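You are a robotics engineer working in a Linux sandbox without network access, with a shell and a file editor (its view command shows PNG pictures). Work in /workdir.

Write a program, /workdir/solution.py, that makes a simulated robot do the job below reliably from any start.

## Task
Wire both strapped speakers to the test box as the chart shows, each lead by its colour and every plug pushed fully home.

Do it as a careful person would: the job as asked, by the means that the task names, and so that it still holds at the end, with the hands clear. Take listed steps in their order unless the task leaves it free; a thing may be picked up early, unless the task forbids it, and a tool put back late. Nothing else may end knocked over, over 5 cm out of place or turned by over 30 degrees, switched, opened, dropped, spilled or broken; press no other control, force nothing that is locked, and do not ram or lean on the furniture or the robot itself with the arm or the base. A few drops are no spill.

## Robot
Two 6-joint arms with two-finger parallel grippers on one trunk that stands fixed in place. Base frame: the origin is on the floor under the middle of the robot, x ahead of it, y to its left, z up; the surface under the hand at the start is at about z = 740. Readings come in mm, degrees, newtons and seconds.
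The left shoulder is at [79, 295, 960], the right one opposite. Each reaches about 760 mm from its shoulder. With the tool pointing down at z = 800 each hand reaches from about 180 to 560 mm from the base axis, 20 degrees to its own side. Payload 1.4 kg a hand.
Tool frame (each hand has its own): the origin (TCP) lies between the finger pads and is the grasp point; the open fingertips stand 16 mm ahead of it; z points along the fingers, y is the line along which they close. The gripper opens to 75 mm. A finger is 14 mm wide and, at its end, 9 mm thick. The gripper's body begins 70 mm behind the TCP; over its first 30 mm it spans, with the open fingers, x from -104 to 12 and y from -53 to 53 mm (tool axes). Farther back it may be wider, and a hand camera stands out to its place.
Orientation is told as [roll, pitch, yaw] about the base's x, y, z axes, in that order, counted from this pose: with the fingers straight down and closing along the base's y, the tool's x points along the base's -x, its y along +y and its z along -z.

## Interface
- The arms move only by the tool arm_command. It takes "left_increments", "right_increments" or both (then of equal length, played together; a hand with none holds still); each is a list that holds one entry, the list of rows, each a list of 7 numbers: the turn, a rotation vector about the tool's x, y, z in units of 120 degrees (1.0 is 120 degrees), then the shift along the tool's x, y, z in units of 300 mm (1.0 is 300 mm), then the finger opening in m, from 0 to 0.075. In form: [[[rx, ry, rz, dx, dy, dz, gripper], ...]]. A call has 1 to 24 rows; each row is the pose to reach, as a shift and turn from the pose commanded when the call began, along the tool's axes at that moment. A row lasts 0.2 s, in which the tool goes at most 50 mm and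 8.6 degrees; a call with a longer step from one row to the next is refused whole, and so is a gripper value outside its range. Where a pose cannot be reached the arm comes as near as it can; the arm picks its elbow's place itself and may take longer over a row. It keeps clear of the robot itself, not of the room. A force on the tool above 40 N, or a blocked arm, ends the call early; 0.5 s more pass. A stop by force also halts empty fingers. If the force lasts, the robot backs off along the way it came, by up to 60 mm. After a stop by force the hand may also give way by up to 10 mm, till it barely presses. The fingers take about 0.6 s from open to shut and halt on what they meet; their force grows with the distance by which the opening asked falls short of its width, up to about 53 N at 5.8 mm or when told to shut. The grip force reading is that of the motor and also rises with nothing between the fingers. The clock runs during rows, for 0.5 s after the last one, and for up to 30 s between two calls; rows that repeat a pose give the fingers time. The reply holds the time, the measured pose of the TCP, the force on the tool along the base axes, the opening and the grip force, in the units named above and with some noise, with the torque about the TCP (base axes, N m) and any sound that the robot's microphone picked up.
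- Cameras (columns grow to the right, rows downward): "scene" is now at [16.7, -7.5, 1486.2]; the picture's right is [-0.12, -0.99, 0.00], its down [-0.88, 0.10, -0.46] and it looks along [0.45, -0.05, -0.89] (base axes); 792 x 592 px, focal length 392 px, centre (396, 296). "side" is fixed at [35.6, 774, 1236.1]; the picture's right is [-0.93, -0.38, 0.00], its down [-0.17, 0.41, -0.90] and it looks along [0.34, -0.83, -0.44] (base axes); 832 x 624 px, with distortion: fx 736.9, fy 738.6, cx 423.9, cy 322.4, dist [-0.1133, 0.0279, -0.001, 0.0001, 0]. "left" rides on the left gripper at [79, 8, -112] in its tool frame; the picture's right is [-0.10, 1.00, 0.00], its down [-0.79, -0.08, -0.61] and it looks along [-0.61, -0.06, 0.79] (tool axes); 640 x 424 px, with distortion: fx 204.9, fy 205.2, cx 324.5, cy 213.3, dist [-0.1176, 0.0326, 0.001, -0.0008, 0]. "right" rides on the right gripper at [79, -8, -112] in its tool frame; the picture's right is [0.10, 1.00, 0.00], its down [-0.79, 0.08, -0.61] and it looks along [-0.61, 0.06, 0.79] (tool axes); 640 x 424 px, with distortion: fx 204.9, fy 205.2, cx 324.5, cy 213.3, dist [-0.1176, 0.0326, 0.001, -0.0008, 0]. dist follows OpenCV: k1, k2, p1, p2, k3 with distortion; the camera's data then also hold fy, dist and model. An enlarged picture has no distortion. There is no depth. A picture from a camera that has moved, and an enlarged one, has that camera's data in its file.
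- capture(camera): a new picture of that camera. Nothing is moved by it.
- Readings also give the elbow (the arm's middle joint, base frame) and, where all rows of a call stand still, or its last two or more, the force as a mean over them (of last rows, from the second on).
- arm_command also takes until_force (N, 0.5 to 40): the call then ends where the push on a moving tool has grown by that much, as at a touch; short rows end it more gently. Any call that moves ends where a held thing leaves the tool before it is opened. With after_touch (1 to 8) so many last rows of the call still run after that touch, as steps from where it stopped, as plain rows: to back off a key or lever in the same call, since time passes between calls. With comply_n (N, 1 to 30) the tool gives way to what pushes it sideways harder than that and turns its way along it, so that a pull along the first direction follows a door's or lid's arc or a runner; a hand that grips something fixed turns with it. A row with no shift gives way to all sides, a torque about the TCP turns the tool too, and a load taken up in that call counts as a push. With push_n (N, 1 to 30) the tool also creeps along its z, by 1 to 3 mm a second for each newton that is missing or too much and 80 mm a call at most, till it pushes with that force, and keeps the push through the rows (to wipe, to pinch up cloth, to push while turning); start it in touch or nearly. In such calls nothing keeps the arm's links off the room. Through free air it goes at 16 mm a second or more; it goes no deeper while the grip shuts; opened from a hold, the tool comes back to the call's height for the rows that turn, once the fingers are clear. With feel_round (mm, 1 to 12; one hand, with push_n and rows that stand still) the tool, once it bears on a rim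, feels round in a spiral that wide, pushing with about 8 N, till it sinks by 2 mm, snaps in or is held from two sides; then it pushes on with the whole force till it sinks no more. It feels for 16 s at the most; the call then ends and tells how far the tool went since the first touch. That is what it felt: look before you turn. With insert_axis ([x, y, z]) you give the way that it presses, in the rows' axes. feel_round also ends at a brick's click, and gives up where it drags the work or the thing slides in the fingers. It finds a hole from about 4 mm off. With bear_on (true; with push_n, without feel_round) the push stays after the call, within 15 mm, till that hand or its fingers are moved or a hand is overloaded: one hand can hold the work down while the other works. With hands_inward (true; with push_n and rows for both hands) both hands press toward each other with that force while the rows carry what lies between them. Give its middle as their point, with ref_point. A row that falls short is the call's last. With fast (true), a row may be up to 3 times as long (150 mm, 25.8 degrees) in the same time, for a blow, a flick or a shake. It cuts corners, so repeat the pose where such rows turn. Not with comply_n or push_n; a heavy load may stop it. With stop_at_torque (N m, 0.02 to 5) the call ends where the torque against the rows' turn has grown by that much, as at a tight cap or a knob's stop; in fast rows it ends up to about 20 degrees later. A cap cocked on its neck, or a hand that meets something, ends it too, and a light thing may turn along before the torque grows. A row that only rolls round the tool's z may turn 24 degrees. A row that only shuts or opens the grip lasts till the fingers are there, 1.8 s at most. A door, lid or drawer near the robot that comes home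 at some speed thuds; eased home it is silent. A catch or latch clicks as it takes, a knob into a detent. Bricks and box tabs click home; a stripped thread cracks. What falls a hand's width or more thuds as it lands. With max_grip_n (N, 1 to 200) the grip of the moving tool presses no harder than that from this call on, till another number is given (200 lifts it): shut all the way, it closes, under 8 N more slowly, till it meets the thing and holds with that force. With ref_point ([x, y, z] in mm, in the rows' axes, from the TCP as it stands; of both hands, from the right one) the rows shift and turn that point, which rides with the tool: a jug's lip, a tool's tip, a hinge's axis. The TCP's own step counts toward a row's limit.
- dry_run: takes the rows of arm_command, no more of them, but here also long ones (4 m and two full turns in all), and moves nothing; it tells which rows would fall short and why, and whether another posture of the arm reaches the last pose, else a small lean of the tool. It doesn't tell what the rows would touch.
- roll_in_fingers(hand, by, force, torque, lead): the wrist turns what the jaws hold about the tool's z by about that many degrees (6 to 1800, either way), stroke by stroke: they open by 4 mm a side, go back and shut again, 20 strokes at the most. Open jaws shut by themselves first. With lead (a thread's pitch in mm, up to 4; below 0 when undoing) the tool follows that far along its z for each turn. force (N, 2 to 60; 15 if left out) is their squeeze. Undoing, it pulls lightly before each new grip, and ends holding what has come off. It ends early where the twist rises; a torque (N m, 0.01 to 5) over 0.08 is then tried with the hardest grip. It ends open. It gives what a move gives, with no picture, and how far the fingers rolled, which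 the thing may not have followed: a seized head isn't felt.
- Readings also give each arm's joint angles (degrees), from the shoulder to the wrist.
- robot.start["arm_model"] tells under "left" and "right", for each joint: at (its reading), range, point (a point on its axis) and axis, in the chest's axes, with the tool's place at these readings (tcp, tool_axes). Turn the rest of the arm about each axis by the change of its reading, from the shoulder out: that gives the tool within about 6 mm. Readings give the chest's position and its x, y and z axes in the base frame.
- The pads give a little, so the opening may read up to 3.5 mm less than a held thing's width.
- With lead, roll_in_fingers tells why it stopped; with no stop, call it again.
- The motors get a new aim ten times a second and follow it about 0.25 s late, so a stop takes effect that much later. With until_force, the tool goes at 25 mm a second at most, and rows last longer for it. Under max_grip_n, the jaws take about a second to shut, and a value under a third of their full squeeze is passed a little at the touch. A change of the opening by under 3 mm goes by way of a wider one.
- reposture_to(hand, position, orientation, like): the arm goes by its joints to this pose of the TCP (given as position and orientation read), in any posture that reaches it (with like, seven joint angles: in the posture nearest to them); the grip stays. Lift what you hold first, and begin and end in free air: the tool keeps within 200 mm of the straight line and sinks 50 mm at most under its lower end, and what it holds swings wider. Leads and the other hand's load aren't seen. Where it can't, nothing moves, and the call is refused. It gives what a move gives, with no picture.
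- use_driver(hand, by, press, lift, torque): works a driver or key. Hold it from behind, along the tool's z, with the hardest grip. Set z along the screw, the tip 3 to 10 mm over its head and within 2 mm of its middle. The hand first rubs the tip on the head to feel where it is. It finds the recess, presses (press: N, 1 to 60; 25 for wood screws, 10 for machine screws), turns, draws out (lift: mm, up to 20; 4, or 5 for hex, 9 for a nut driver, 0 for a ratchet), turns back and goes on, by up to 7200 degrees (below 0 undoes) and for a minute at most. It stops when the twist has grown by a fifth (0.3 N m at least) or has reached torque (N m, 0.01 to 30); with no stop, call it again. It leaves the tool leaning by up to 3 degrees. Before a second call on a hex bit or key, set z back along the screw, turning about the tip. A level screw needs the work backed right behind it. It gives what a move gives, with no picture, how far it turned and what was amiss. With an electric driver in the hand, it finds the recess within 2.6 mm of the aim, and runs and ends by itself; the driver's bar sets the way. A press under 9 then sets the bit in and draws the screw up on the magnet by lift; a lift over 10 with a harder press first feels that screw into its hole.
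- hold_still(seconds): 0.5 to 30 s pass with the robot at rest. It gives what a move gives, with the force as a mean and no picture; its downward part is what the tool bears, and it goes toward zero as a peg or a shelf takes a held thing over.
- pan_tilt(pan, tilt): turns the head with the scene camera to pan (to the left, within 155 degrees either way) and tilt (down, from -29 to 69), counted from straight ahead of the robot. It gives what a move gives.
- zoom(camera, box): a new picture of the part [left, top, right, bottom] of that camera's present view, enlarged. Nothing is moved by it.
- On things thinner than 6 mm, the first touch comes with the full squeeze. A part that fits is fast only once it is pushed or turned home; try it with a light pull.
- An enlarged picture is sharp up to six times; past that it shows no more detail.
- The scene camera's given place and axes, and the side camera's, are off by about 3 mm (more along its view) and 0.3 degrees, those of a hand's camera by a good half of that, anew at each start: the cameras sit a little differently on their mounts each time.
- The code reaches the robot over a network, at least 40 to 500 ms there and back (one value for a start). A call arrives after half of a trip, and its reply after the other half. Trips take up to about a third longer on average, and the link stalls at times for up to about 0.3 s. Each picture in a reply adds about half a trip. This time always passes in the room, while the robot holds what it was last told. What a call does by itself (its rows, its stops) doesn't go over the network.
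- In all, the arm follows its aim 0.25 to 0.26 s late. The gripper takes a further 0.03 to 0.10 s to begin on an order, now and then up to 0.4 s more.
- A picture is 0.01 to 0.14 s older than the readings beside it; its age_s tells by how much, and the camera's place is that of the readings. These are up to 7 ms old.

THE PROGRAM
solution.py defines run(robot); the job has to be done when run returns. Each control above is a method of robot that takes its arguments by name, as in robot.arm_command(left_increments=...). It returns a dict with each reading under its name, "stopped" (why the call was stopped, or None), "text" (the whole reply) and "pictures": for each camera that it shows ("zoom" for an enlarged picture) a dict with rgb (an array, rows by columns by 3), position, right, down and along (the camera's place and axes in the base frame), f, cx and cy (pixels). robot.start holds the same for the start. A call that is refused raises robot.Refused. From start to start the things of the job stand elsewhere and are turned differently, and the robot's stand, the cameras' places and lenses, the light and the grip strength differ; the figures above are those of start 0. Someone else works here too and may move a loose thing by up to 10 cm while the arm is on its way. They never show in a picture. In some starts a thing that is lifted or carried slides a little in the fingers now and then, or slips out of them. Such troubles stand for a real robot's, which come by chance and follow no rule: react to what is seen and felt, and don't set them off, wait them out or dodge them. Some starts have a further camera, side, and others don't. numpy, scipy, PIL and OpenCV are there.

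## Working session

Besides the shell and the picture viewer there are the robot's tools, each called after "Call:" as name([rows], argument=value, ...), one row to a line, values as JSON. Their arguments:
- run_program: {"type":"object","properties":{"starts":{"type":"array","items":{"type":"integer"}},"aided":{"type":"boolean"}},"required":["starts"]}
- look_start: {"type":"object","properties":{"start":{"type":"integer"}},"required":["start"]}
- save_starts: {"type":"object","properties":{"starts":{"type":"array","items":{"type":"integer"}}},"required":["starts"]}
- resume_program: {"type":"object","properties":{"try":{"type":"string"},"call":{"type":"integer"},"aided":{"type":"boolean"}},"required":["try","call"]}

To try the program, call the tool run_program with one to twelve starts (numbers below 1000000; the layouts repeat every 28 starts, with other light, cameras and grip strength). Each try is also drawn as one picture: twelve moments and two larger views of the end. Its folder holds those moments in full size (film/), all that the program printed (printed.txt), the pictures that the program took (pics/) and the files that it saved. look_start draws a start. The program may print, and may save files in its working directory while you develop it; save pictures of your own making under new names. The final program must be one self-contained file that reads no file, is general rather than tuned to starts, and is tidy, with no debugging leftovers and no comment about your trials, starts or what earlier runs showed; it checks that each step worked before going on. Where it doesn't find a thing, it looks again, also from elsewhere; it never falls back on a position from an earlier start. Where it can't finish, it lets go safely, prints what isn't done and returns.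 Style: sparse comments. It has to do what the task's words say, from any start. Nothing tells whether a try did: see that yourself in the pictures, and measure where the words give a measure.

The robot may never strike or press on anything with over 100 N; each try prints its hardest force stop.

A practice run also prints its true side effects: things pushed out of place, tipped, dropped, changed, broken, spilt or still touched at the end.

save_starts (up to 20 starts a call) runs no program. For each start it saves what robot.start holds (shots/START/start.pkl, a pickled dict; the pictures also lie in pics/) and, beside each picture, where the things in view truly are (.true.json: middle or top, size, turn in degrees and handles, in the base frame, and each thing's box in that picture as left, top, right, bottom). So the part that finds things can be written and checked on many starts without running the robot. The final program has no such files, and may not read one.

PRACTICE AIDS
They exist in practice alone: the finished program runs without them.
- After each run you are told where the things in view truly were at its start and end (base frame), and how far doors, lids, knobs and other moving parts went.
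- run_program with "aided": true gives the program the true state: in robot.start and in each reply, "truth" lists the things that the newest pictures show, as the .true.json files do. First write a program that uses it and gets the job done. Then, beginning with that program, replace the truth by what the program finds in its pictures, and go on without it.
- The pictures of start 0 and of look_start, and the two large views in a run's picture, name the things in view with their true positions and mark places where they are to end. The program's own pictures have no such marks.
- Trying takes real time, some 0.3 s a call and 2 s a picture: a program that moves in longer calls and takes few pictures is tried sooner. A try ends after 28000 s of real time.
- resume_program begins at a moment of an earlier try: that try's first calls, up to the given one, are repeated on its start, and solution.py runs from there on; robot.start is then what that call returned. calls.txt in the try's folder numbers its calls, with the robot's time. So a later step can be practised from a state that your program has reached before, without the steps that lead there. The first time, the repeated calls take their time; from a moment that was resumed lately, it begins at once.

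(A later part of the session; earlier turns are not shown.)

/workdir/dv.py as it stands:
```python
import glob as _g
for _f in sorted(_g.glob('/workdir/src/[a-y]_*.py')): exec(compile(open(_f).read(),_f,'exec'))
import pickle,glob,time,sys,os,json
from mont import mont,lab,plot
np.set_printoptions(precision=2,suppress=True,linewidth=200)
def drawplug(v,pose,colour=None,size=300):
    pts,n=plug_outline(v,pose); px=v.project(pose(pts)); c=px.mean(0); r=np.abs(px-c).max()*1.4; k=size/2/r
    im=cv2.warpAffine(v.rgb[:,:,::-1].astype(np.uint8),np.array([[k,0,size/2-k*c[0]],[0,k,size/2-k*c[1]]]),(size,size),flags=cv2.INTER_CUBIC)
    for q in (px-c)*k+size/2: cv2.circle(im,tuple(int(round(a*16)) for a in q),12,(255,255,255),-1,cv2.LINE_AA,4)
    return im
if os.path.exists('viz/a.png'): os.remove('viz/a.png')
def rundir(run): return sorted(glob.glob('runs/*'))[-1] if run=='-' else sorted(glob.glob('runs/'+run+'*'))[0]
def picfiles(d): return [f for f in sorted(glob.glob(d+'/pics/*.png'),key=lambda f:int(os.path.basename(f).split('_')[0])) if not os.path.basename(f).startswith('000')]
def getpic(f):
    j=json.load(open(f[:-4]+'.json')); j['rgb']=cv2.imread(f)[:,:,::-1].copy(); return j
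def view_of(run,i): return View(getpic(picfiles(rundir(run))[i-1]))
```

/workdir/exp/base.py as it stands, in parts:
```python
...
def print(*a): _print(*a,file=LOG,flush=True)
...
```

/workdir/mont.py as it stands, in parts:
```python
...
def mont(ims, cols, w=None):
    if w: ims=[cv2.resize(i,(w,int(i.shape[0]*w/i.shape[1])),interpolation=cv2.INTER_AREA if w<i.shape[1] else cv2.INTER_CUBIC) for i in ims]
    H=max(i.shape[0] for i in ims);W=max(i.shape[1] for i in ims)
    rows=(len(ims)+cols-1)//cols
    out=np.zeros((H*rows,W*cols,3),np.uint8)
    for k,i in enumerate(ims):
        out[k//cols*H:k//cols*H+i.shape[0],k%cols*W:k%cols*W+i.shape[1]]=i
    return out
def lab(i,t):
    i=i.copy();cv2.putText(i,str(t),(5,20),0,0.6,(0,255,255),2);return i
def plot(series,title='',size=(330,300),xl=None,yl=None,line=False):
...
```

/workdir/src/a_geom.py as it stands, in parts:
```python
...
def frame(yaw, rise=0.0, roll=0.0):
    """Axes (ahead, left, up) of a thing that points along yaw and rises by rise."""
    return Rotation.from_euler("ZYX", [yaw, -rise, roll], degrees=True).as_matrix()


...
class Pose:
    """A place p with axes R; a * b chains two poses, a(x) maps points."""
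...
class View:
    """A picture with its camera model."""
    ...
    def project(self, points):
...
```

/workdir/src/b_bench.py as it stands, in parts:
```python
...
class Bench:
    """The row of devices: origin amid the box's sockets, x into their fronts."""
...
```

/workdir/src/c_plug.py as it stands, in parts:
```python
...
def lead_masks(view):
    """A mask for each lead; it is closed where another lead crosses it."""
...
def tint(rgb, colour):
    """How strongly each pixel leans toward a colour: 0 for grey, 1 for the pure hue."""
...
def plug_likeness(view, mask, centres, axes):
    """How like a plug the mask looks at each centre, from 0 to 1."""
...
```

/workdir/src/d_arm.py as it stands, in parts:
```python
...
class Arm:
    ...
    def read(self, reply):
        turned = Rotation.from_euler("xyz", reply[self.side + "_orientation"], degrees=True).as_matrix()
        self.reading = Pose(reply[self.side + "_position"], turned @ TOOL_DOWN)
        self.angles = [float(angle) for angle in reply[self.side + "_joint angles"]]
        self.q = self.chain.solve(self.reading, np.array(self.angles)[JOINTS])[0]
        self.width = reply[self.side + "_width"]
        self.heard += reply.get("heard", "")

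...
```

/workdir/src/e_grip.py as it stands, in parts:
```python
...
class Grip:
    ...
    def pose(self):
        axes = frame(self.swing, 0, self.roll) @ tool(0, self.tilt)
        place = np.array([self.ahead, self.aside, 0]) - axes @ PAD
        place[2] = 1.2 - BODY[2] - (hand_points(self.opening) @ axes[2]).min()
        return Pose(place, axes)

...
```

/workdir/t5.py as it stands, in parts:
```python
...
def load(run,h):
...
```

View /workdir/viz/a.png

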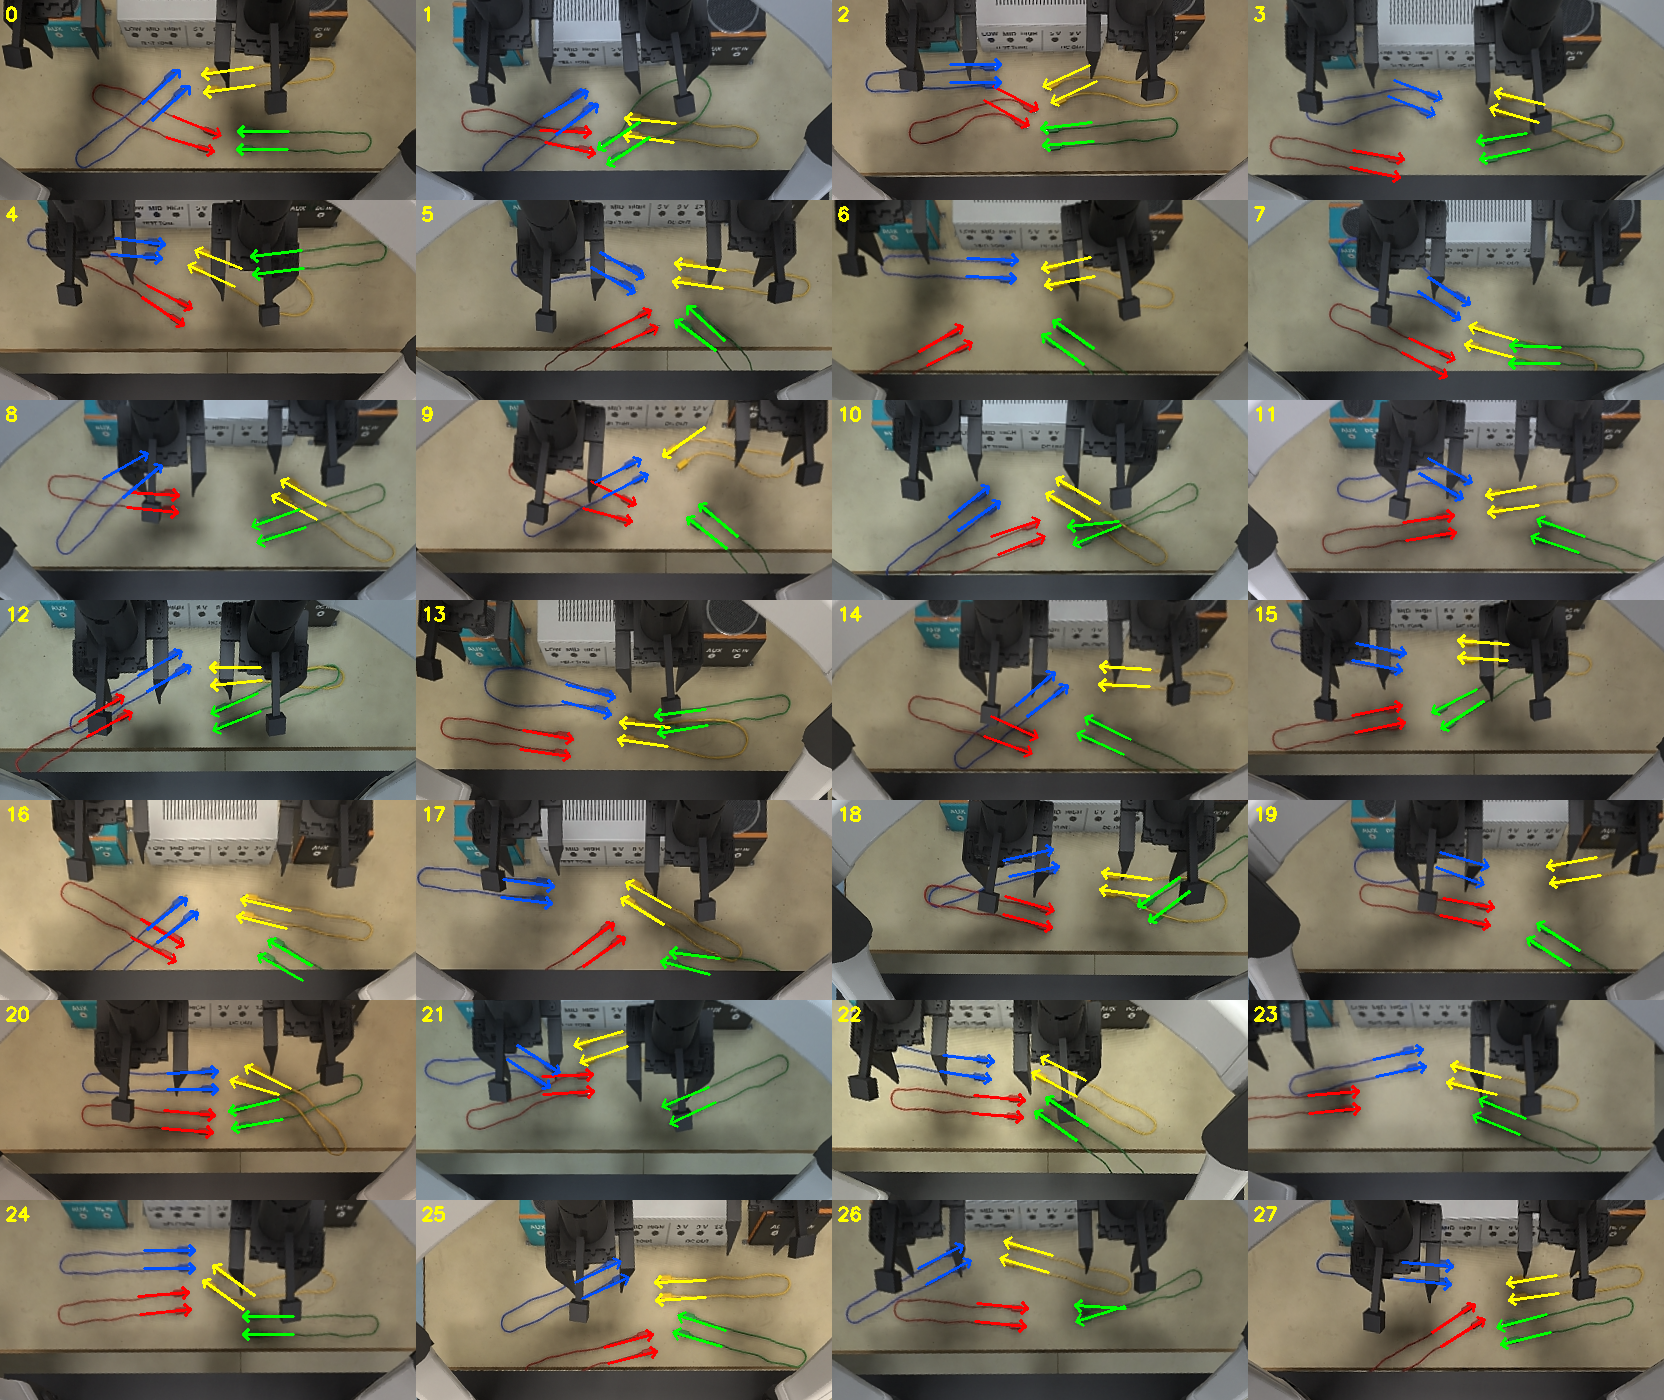

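```bash
cd /workdir && sed -n '/^\[312 p87\] PLAN/,/^\[332 p94\]/p' runs/018_start0/log.txt | grep -v learn | cut -c1-170 | head -24; python - <<'E'
import re,glob
import numpy as np
for d in sorted(glob.glob('runs/018*')):
    print(d); last=None; cur=None
    for l in open(d+'/log.txt'):
        if 'PLAN' in l: cur=re.sub(r' +',' ',l)[:60].split('PLAN')[1]+re.search(r'(left|right) Grip\(tilt=\d+',l).group(0); z=747; zs=[]
        m=re.search(r'\] plug \[(.*?)\]',l)
        if m: zs.append(m.group(1).split()[2])
        if ' mv ' in l: last=l
        m=re.search(r'plug low \[(.*?)\]',l)
        if m: low=(m.group(1).split(),re.search(r'mv . \[(.*?)\]',last).group(1).split()[2],re.search(r' F \[(.*?)\]',last).group(1).split()[2])
        if ' mv ' in l and cur and float(re.search(r' w (\S+)',l).group(1))<20 and zs: print(cur[:22],cur[-19:],zs,low); cur=None
E
```

```text
[312 p87] PLAN green [243.8 -91.2 747. ] ypr[63.5 -0.  -0. ] right Grip(tilt=23, roll=0, swing=0, opening=34, aside=0, ahead=-9) None [339.8 -20.  747. ] ypr[-20.  -0.   
[313 p87]   mv r [ 238.4 -104.   858.7] ypr[63.7 22.7  0. ] lag [ 0.4  -0.86  0.72 -0.72  0.44  0.65] F [5.7, 1.8, 0.8] w 33.3   
[314 p88] plug [ 1.9  0.9 -1.8] ypr[ 0.9 -0.4  0.8] 1.0 [np.float32(0.86)]
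[315 p88]   mv r [ 235.6 -101.8  786.5] ypr[64.5 23.1  0. ] lag [ 0.11  0.85  0.25 -0.45 -0.2  -0.51] F [2.2, -0.3, 4.6] w 33.3   
[316 p89] plug [ 1.3  1.5 -0.4] ypr[-0.9  3.6  1.8] 0.98 [np.float32(0.93)]
[317 p89]   mv r [ 234.7 -101.   769.4] ypr[63.6 22.5  0.1] lag [ 0.05  0.49  0.24 -0.42  0.32  0.34] F [0.5, -3.4, 3.2] w 33.3   
[318 p89]   mv r [ 237.2 -100.   770.3] ypr[63.2 22.8  0. ] lag [-0.12 -0.96 -0.3  -0.26  0.11  0.18] F [0.3, -0.4, -0.2] w 33.3   
[319 p89]   mv r [236.8 -98.1 772.1] ypr[63.6 23.2  0. ] lag [ 0.05 -0.89  0.25  0.   -0.21 -0.35] F [2.3, 0.6, -2.4] w 33.3   
[320 p89]   mv r [236.5 -99.2 762. ] ypr[63.3 23.1  0.2] lag [-0.16  2.09  0.61 -2.04  0.31 -0.48] F [-2.0, -5.3, 17.3] w 33.3   
[321 p90] plug low [-0.9 -1.5 -4.5] ypr[-0.5  2.4 -0.6] 0.88
[322 p90]   mv r [236.8 -99.8 761.8] ypr[63.  23.1  0.3] lag [-0.17  3.21  0.87 -3.43  0.76  0.46] F [-3.3, -5.0, 23.2] w 33.3   
[323 p91] plug low [-1.1 -1.5 -4.3] ypr[-0.4  2.3 -0.9] 0.9
[324 p91]   mv r [ 237.2 -100.3  761.3] ypr[62.5 23.1  0.6] lag [ 0.01  4.11  1.26 -4.81  1.38  0.44] F [-4.1, -5.2, 31.2] w 33.3   
[325 p92] plug low [-1.7 -1.4 -3.7] ypr[ 0.1  1.2 -0. ] 0.9
[326 p92]   mv r [236.9 -98.3 762.5] ypr[62.5 23.4  0.9] lag [-0.  0. -0.  0. -0. -0.] F [-0.4, 0.4, 1.3] w 17.0 stopped in row 1 (right hand): the force on the tool pass
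[326 p92] TROUBLE the fingers shut to 17.0 mm, not on the green plug
[327 p92]   mv r [237.  -98.2 762.6] ypr[62.5 23.5  1. ] lag [ 0.09  0.03 -0.03  0.06  0.16  0.07] F [-0.3, -0.2, -0.3] w 17.0  relax 
[328 p92]   mv r [232.9 -96.8 763. ] ypr[62.2 23.5  2.4] lag [ 0.03  0.17 -0.02 -0.45  1.4  -0.13] F [-0.4, -1.4, 1.9] w 29.7   
[329 p92]   mv r [233.9 -98.7 858.5] ypr[62.4 23.   1.7] lag [ 0.03 -0.88 -0.46  0.39  0.73  0.  ] F [3.1, 1.8, -4.2] w 29.8   
[330 p92]   mv r [ 259.6 -449.9 1018.6] ypr[-0.1 -0.2 -0. ] lag [-0.23  0.62 -0.8   0.64  0.22 -0.08] F [-6.1, 4.9, -5.5] w 29.8   
[332 p94] SURVEY seated [2, 4, 7, 8, 9] home [2, 4, 7, 8, 9] r(272,-46|-108) r(295,-15|-125) g(243,-90|63)
runs/018_start0
 blue [425.2 96.4 747. efleft Grip(tilt=46 ['0.9', '-0.4'] (['-1.3', '1.3', '-1.'], '759.3', '2.8')
 yellow [435.8 -6.2 74 tright Grip(tilt=23 ['-3.', '1.1'] (['-0.9', '0.6', '-3.1'], '759.', '5.9')
 yellow [339.9 -8.4 74  right Grip(tilt=46 ['-1.4', '2.3'] (['-1.', '-0.1', '-1.2'], '759.7', '6.4')
 yellow [391.7 -2.1 74 iright Grip(tilt=46 ['-1.2', '1.2'] (['-1.8', '-0.4', '-1.'], '758.8', '3.9')
 blue [377.3 72.9 747.  lleft Grip(tilt=46 ['0.1', '3.'] (['-0.4', '1.9', '0.2'], '760.', '0.3')
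 blue [377.4 21.4 747. iright Grip(tilt=46 ['-1.3', '2.8'] (['-0.6', '-0.9', '-1.7'], '759.7', '4.4')
 green [289.3 -98.5 74 rright Grip(tilt=46 ['-0.2', '1.4'] (['-0.1', '-1.5', '-1.2'], '760.1', '6.4')
 green [243.8 -91.2 74  right Grip(tilt=23 ['-1.8', '-0.4'] (['-1.7', '-1.4', '-3.7'], '761.3', '31.2')
 red [295.2 -14.9 747.  lleft Grip(tilt=46 ['3.1', '2.5'] (['0.4', '-3.', '-2.4'], '765.4', '4.0')
 red [356.2 -16.6 747. ] left Grip(tilt=46 ['2.2', '1.1'] (['0.1', '0.4', '2.2'], '759.7', '-2.1')
 green [241.3 -89.6 74  ]right Grip(tilt=0 ['0.9', '-1.1'] (['0.4', '0.1', '-4.1'], '761.3', '13.7')
 green [239.2 -88. 747  right Grip(tilt=23 ['-1.4', '1.1'] (['-0.6', '-0.4', '-3.1'], '761.7', '23.3')
 green [235.6 -85.2 74  ]right Grip(tilt=0 ['1.2', '-1.1'] (['0.1', '-0.7', '-4.2'], '761.6', '14.6')
 green [319.3 -72.4 74  ]left Grip(tilt=23 ['2.3', '1.1'] (['1.1', '-0.1', '0.2'], '762.2', '3.3')
 green [373.6 59.3 747 ] left Grip(tilt=46 ['0.5', '3.7'] (['1.1', '0.', '0.9'], '761.2', '0.2')
 green [369.7 183.2 74 ] left Grip(tilt=46 ['0.', '2.6'] (['-0.6', '0.', '0.2'], '760.2', '3.2')
runs/018_start26
 yellow [502.6 66. 747 iright Grip(tilt=46 ['-0.4', '1.4'] (['0.1', '-0.5', '0.6'], '757.8', '1.6')
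 blue [487.1 218.1 747 leleft Grip(tilt=46 ['-1.3', '0.7'] (['0.1', '1.1', '0.9'], '756.1', '3.9')
 yellow [459.9 76.2 74  right Grip(tilt=46 ['0.', '0.9'] (['-1.2', '-0.2', '1.2'], '756.8', '3.4')
 yellow [ 445.8 -269.7 .right Grip(tilt=46 ['-1.4', '2.4'] (['-1.4', '-1.9', '-0.2'], '759.3', '0.6')
 red [346.3 58.3 747.  efleft Grip(tilt=46 ['-0.1', '1.3'] (['-0.3', '1.2', '-0.3'], '759.3', '3.5')
 red [301.1 60.1 747.  efleft Grip(tilt=46 ['0.8', '1.'] (['-0.5', '0.7', '0.8'], '759.', '3.9')
 green [ 308.1 -119.6  .right Grip(tilt=46 ['1.', '1.2', '1.9', '1.2'] (['-11.1', '6.4', '-12.3'], '769.7', '17.4')
 green [ 287.7 -127.1  .right Grip(tilt=46 ['1.1', '0.8', '3.', '2.1'] (['-12.3', '1.1', '-11.4'], '769.3', '20.5')
 green [ 298.7 -112.4  0right Grip(tilt=46 ['0.6', '1.6'] (['0.1', '0.9', '0.2'], '759.9', '0.7')
 green [508.5 90.1 747 ] left Grip(tilt=46 ['-1.8', '3.7'] (['1.2', '-2.3', '2.8'], '758.5', '2.6')
runs/018_start4
 yellow [484. 8.8 747. gright Grip(tilt=46 ['-1.7', '1.2'] (['-1.2', '-0.7', '-0.1'], '757.6', '-0.7')
 green [ 480.1 -135.1   right Grip(tilt=23 ['-2.7', '0.6'] (['0.1', '-0.5', '-0.9'], '757.6', '3.5')
 blue [475.4 143.6 747 leleft Grip(tilt=46 ['-1.5', '0.5'] (['-0.8', '1.5', '0.6'], '756.2', '2.8')
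 blue [510.5 135.6 747  leleft Grip(tilt=0 ['-2.1', '3.1'] (['-0.1', '0.9', '0.5'], '761.4', '2.5')
 blue [421.7 84. 747.  gright Grip(tilt=46 ['0.4', '2.'] (['-0.', '0.6', '0.2'], '760.5', '1.5')
 yellow [443.5 25.8 74  right Grip(tilt=46 ['-0.7', '1.6'] (['-0.6', '-1.9', '-0.1'], '758.7', '2.2')
 red [358.9 63. 747. ] ftleft Grip(tilt=46 ['0.1', '0.8'] (['-1.', '-0.9', '-1.2'], '759.8', '1.9')
 red [316.9 78.8 747.  efleft Grip(tilt=46 ['0.2', '1.'] (['0.2', '0.8', '1.6'], '757.7', '1.7')
 green [414.4 -88.6 74 rright Grip(tilt=46 ['-2.1', '3.1'] (['0.4', '-1.4', '-0.'], '758.5', '3.2')
 green [ 361.2 -120.2  .right Grip(tilt=46 ['-0.8', '0.1'] (['-2.4', '4.1', '-0.5'], '758.9', '-4.5')
```

```bash
cd /workdir
grep -h bench runs/018_start*/log.txt | cut -c1-200; python - <<'E'
exec(open('dv.py').read())
def note(*a): pass
import re
def bench_of(run):
    l=[l for l in open(rundir(run)+'/log.txt') if '] bench' in l][0]
    a=[np.array(x.split(),float) for x in re.findall(r'\[([-\d\. ]+)\]',l.split('bench')[1])]
    return Bench(Pose(a[0],frame(a[1][0])),a[2])
b=bench_of('018_start26'); v=view_of('018_start26',62); m=lead_masks(v)['yellow']
P=b.pose*Pose([-14,b.along[9],0])
cs=np.array([P.p+[-g,dy,dz] for g in range(-2,12) for dz in (0,-2) for dy in range(-4,5)])
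lk=plug_likeness(v,m,cs,b.pose.R); print(lk.max(),cs[lk.argmax()]-P.p, lk[4::9].max())
ims=[drawplug(v,P,size=400)]
def crop(v,p,r=70,masks=True):
    c=v.project(p); k=200/r; M=np.array([[k,0,200-k*c[0]],[0,k,200-k*c[1]]])
    im=cv2.warpAffine(v.rgb[:,:,::-1].astype(np.uint8),M,(400,400),flags=cv2.INTER_CUBIC)
    mk=lead_masks(v); mi=(np.stack([mk['blue'],mk['green']+mk['yellow'],mk['red']+mk['yellow']],-1).clip(0,1)*255).astype(np.uint8)
    return [im,cv2.warpAffine(mi,M,(400,400))]
ims+=crop(v,P.p,40)[1:]
ims+=crop(view_of('018_start4',124),[454,-112,747])+crop(view_of('018_start0',181),[405,-33,747])+crop(view_of('018_start0',112),[390,-33,747])
cv2.imwrite('viz/a.png',mont(ims,4)); print(v.f,v.size)
E
```

```text
[9 p6] bench [499.8  50.3 787.5] ypr[-0.1 -0.   0. ] [ 298.15  242.04  120.     75.     30.    -30.    -75.   -120.   -249.56 -309.49] {0: 'green', 1: 'red', 2: 'blue', 4: 'green', 5: 'red', 7: 'yello
[9 p6] bench [543.1  47.4 787.5] ypr[ 0.3 -0.   0. ] [ 297.78  241.76  120.     75.     30.    -30.    -75.   -120.   -249.87 -309.94] {0: 'green', 1: 'red', 2: 'blue', 4: 'green', 5: 'red', 7: 'yello
[9 p6] bench [549.   45.1 787.5] ypr[-0.1 -0.   0. ] [ 298.26  242.1   120.     75.     30.    -30.    -75.   -120.   -249.51 -309.37] {0: 'green', 1: 'red', 2: 'blue', 4: 'green', 5: 'red', 7: 'yello
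0.89390624 [ 0.  3. -2.] 0.3690673
[1088.4 1088.4] [792. 592.]
```

View /workdir/viz/a.png

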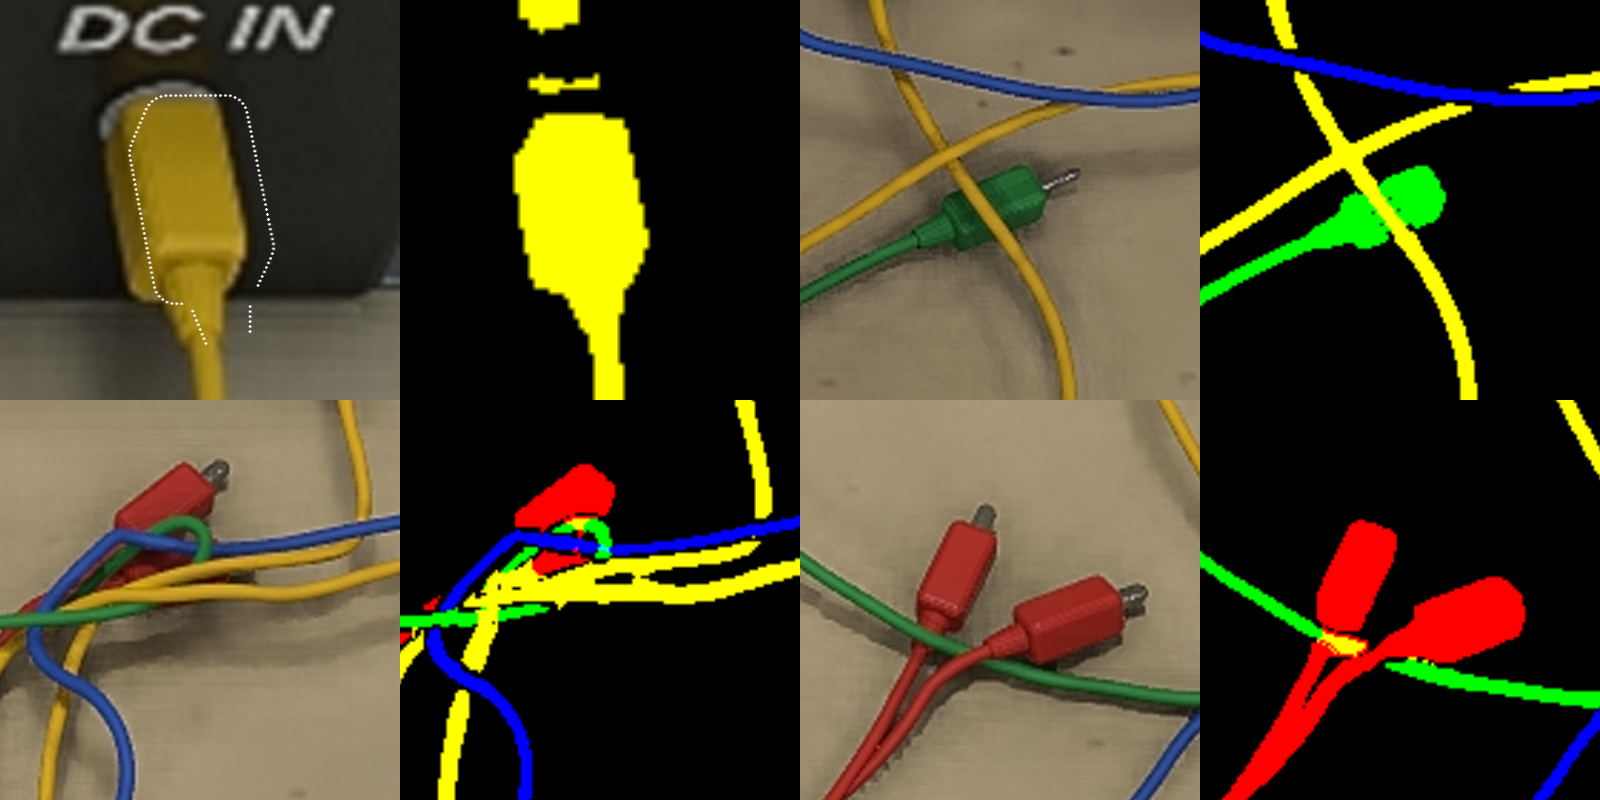

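```bash
cd /workdir && grep -h -E "\] (held|SLID)" runs/018_start*/log.txt | sed 's/  */ /g' | cut -c1-70 | paste - - ; python - <<'E'
exec(open('dv.py').read())
import re
ims=[]
for d in sorted(glob.glob('runs/018*')):
    F=picfiles(d)
    for l in open(d+'/log.txt'):
        m=re.match(r'\[\d+ p(\d+)\] held',l)
        if m:
            im=cv2.imread(F[int(m.group(1))-1]); ims.append(lab(im[120:304,240:400],d[-2:]+' '+m.group(1)))
cv2.imwrite('viz/a.png',mont(ims,8,200))
E
```

```text
[69 p24] held [-1.1 0.2 -0.8] ypr[ 0.1 -0.4 -0.2] 0.72	[132 p42] held [-1. -0.4 -0.9] ypr[ 0.1 0.2 -0.1] 0.66
[171 p54] held [-2. -0.4 -0.9] ypr[ 0.1 0.9 -0. ] 0.68	[233 p71] held [-0.1 -0.1 -0.8] ypr[ 0.4 -0.6 -0.6] 0.33
[233 p71] SLID [ 0.2 -0.2 -1.9] ypr[ 0.4 -9.9 -0.4] 0.71	[274 p81] held [-0.1 -0.2 -1. ] ypr[ 0.5 -0.1 -0.5] 0.65
[610 p175] held [ 0. -0.1 1.2] ypr[-1. -5.3 0.2] 0.76	[71 p25] held [0.3 1.9 1.6] ypr[ 0.3 -0.3 0.1] 0.56
[71 p25] SLID [ 8.7 2.9 -0. ] ypr[1.1 2.6 0.4] 0.77	[111 p36] held [ 0.1 -0. 0.7] ypr[-0. 0.2 0.5] 0.66
[151 p48] held [-1.3 1.9 1.2] ypr[-0.4 0.9 -0. ] 0.62	[151 p48] SLID [ 1.8 2.4 -2.5] ypr[ 0.2 -14.2 -0.2] 0.71
[188 p60] held [-0.9 1.9 -0.3] ypr[-0.1 -1.9 0. ] 0.67	[188 p60] SLID [ 0. 1.9 -0.5] ypr[-0.1 -1.6 -0.1] 0.68
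[226 p70] held [-0.2 -0. 0.4] ypr[0.1 1. 0.1] 0.68	[264 p80] held [-0.6 -0. 0.9] ypr[ 0.2 1.3 -0.3] 0.66
[520 p154] held [0.4 2.1 0.2] ypr[ 0.5 -0. 0.3] 0.59	[520 p154] SLID [ 7.5 2.9 -1.2] ypr[ 0.6 2.6 -0.5] 0.82
[562 p165] held [ 1. -0.9 0.4] ypr[-0.6 -0.5 -0.3] 0.44	[562 p165] SLID [ 1.1 -0.7 1.8] ypr[-1.4 -8.1 -0.7] 0.81
[73 p26] held [-1.2 1.7 0. ] ypr[0.9 1.1 0. ] 0.62	[133 p42] held [-0.4 -0.5 0.5] ypr[-0.3 -0.4 -0.4] 0.6
[196 p59] held [0.4 2.6 0.2] ypr[ 0.9 -2.7 0.2] 0.53	[196 p59] SLID [ 2.3 2.5 -1.4] ypr[ 1.8 -8.8 1.1] 0.75
[238 p71] held [-0.4 1.5 -0.1] ypr[ 0.1 -0.3 0.2] 0.57	[277 p81] held [-1. -0.5 -1.1] ypr[-0.3 0.2 -0.6] 0.68
[320 p93] held [ 0.3 -0.4 1.6] ypr[-0.5 0.6 -0.2] 0.62	[394 p114] held [-2.5 1.7 -0.3] ypr[ 0.5 -0.3 0.3] 0.65
```

View /workdir/viz/a.png

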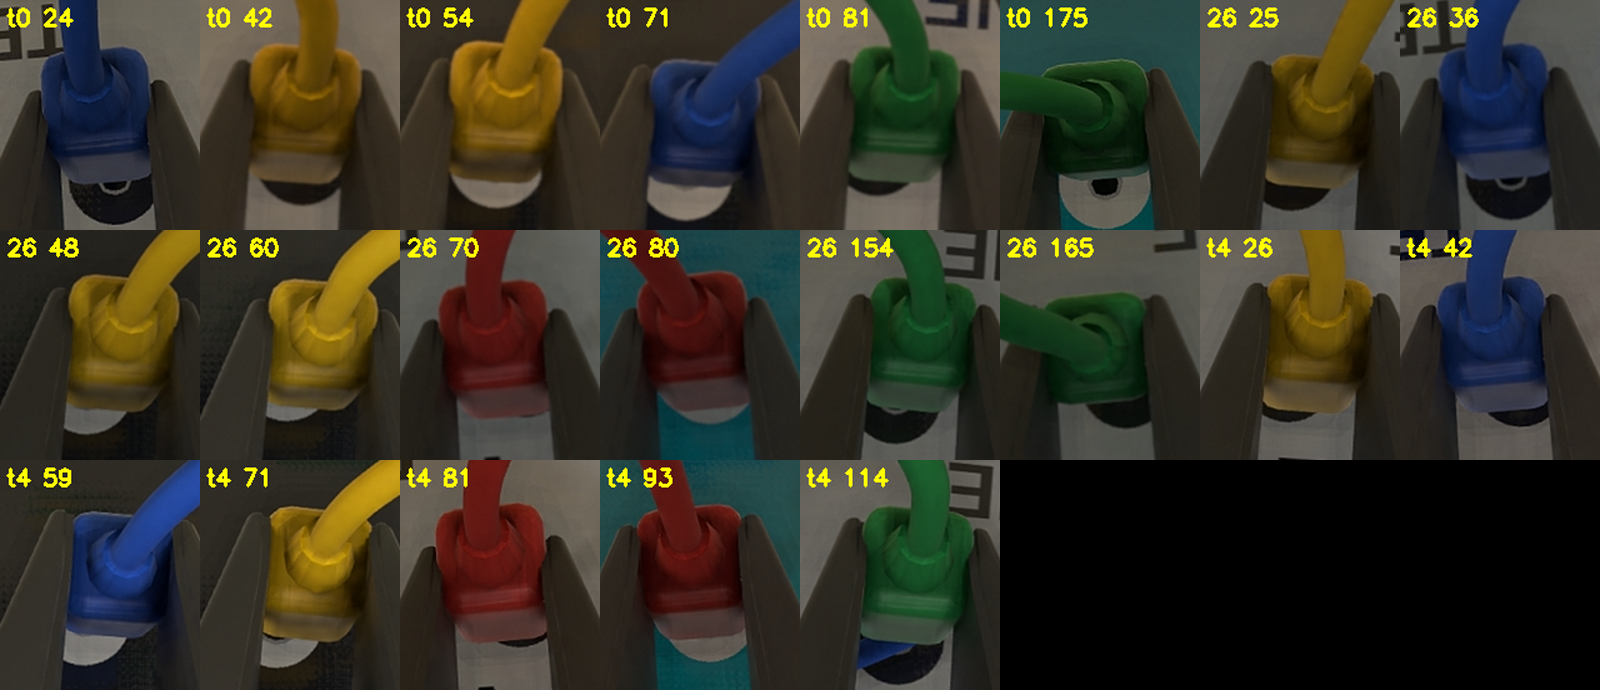

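```bash
cd /workdir && python - <<'E'
exec(open('dv.py').read())
import re
ims=[];S=[]
for d in sorted(glob.glob('runs/018*')):
    F=picfiles(d); st,log,_=pickle.load(open(d+'/rec.pkl','rb'))
    for l in open(d+'/log.txt'):
        if 'PLAN' in l: col=l.split()[3]; side='left' if ' left ' in l else 'right'
        m=re.match(r'\[\d+ p(\d+)\] held',l)
        if m:
            v=View(getpic(F[int(m.group(1))-1]))
            S.append((d,int(m.group(1)),col,side))
            strip=v.rgb[140:300,312:329].mean(1)
            t=tint(strip,col); x=np.arange(140,300.)
            g=np.r_[0,np.linalg.norm(np.diff(np.log(strip+15),axis=0),axis=1)]
            ims.append(plot([(x[70:],t[70:]),(x[70:],strip.mean(1)[70:]/255),(x[70:],g[70:]*2)],d[-2:]+' '+m.group(1)+col,size=(260,170),yl=(0,1),line=True))
pickle.dump(S,open('heldset.pkl','wb'))
cv2.imwrite('viz/a.png',mont(ims,6))
E
```

```text
(no output)
```

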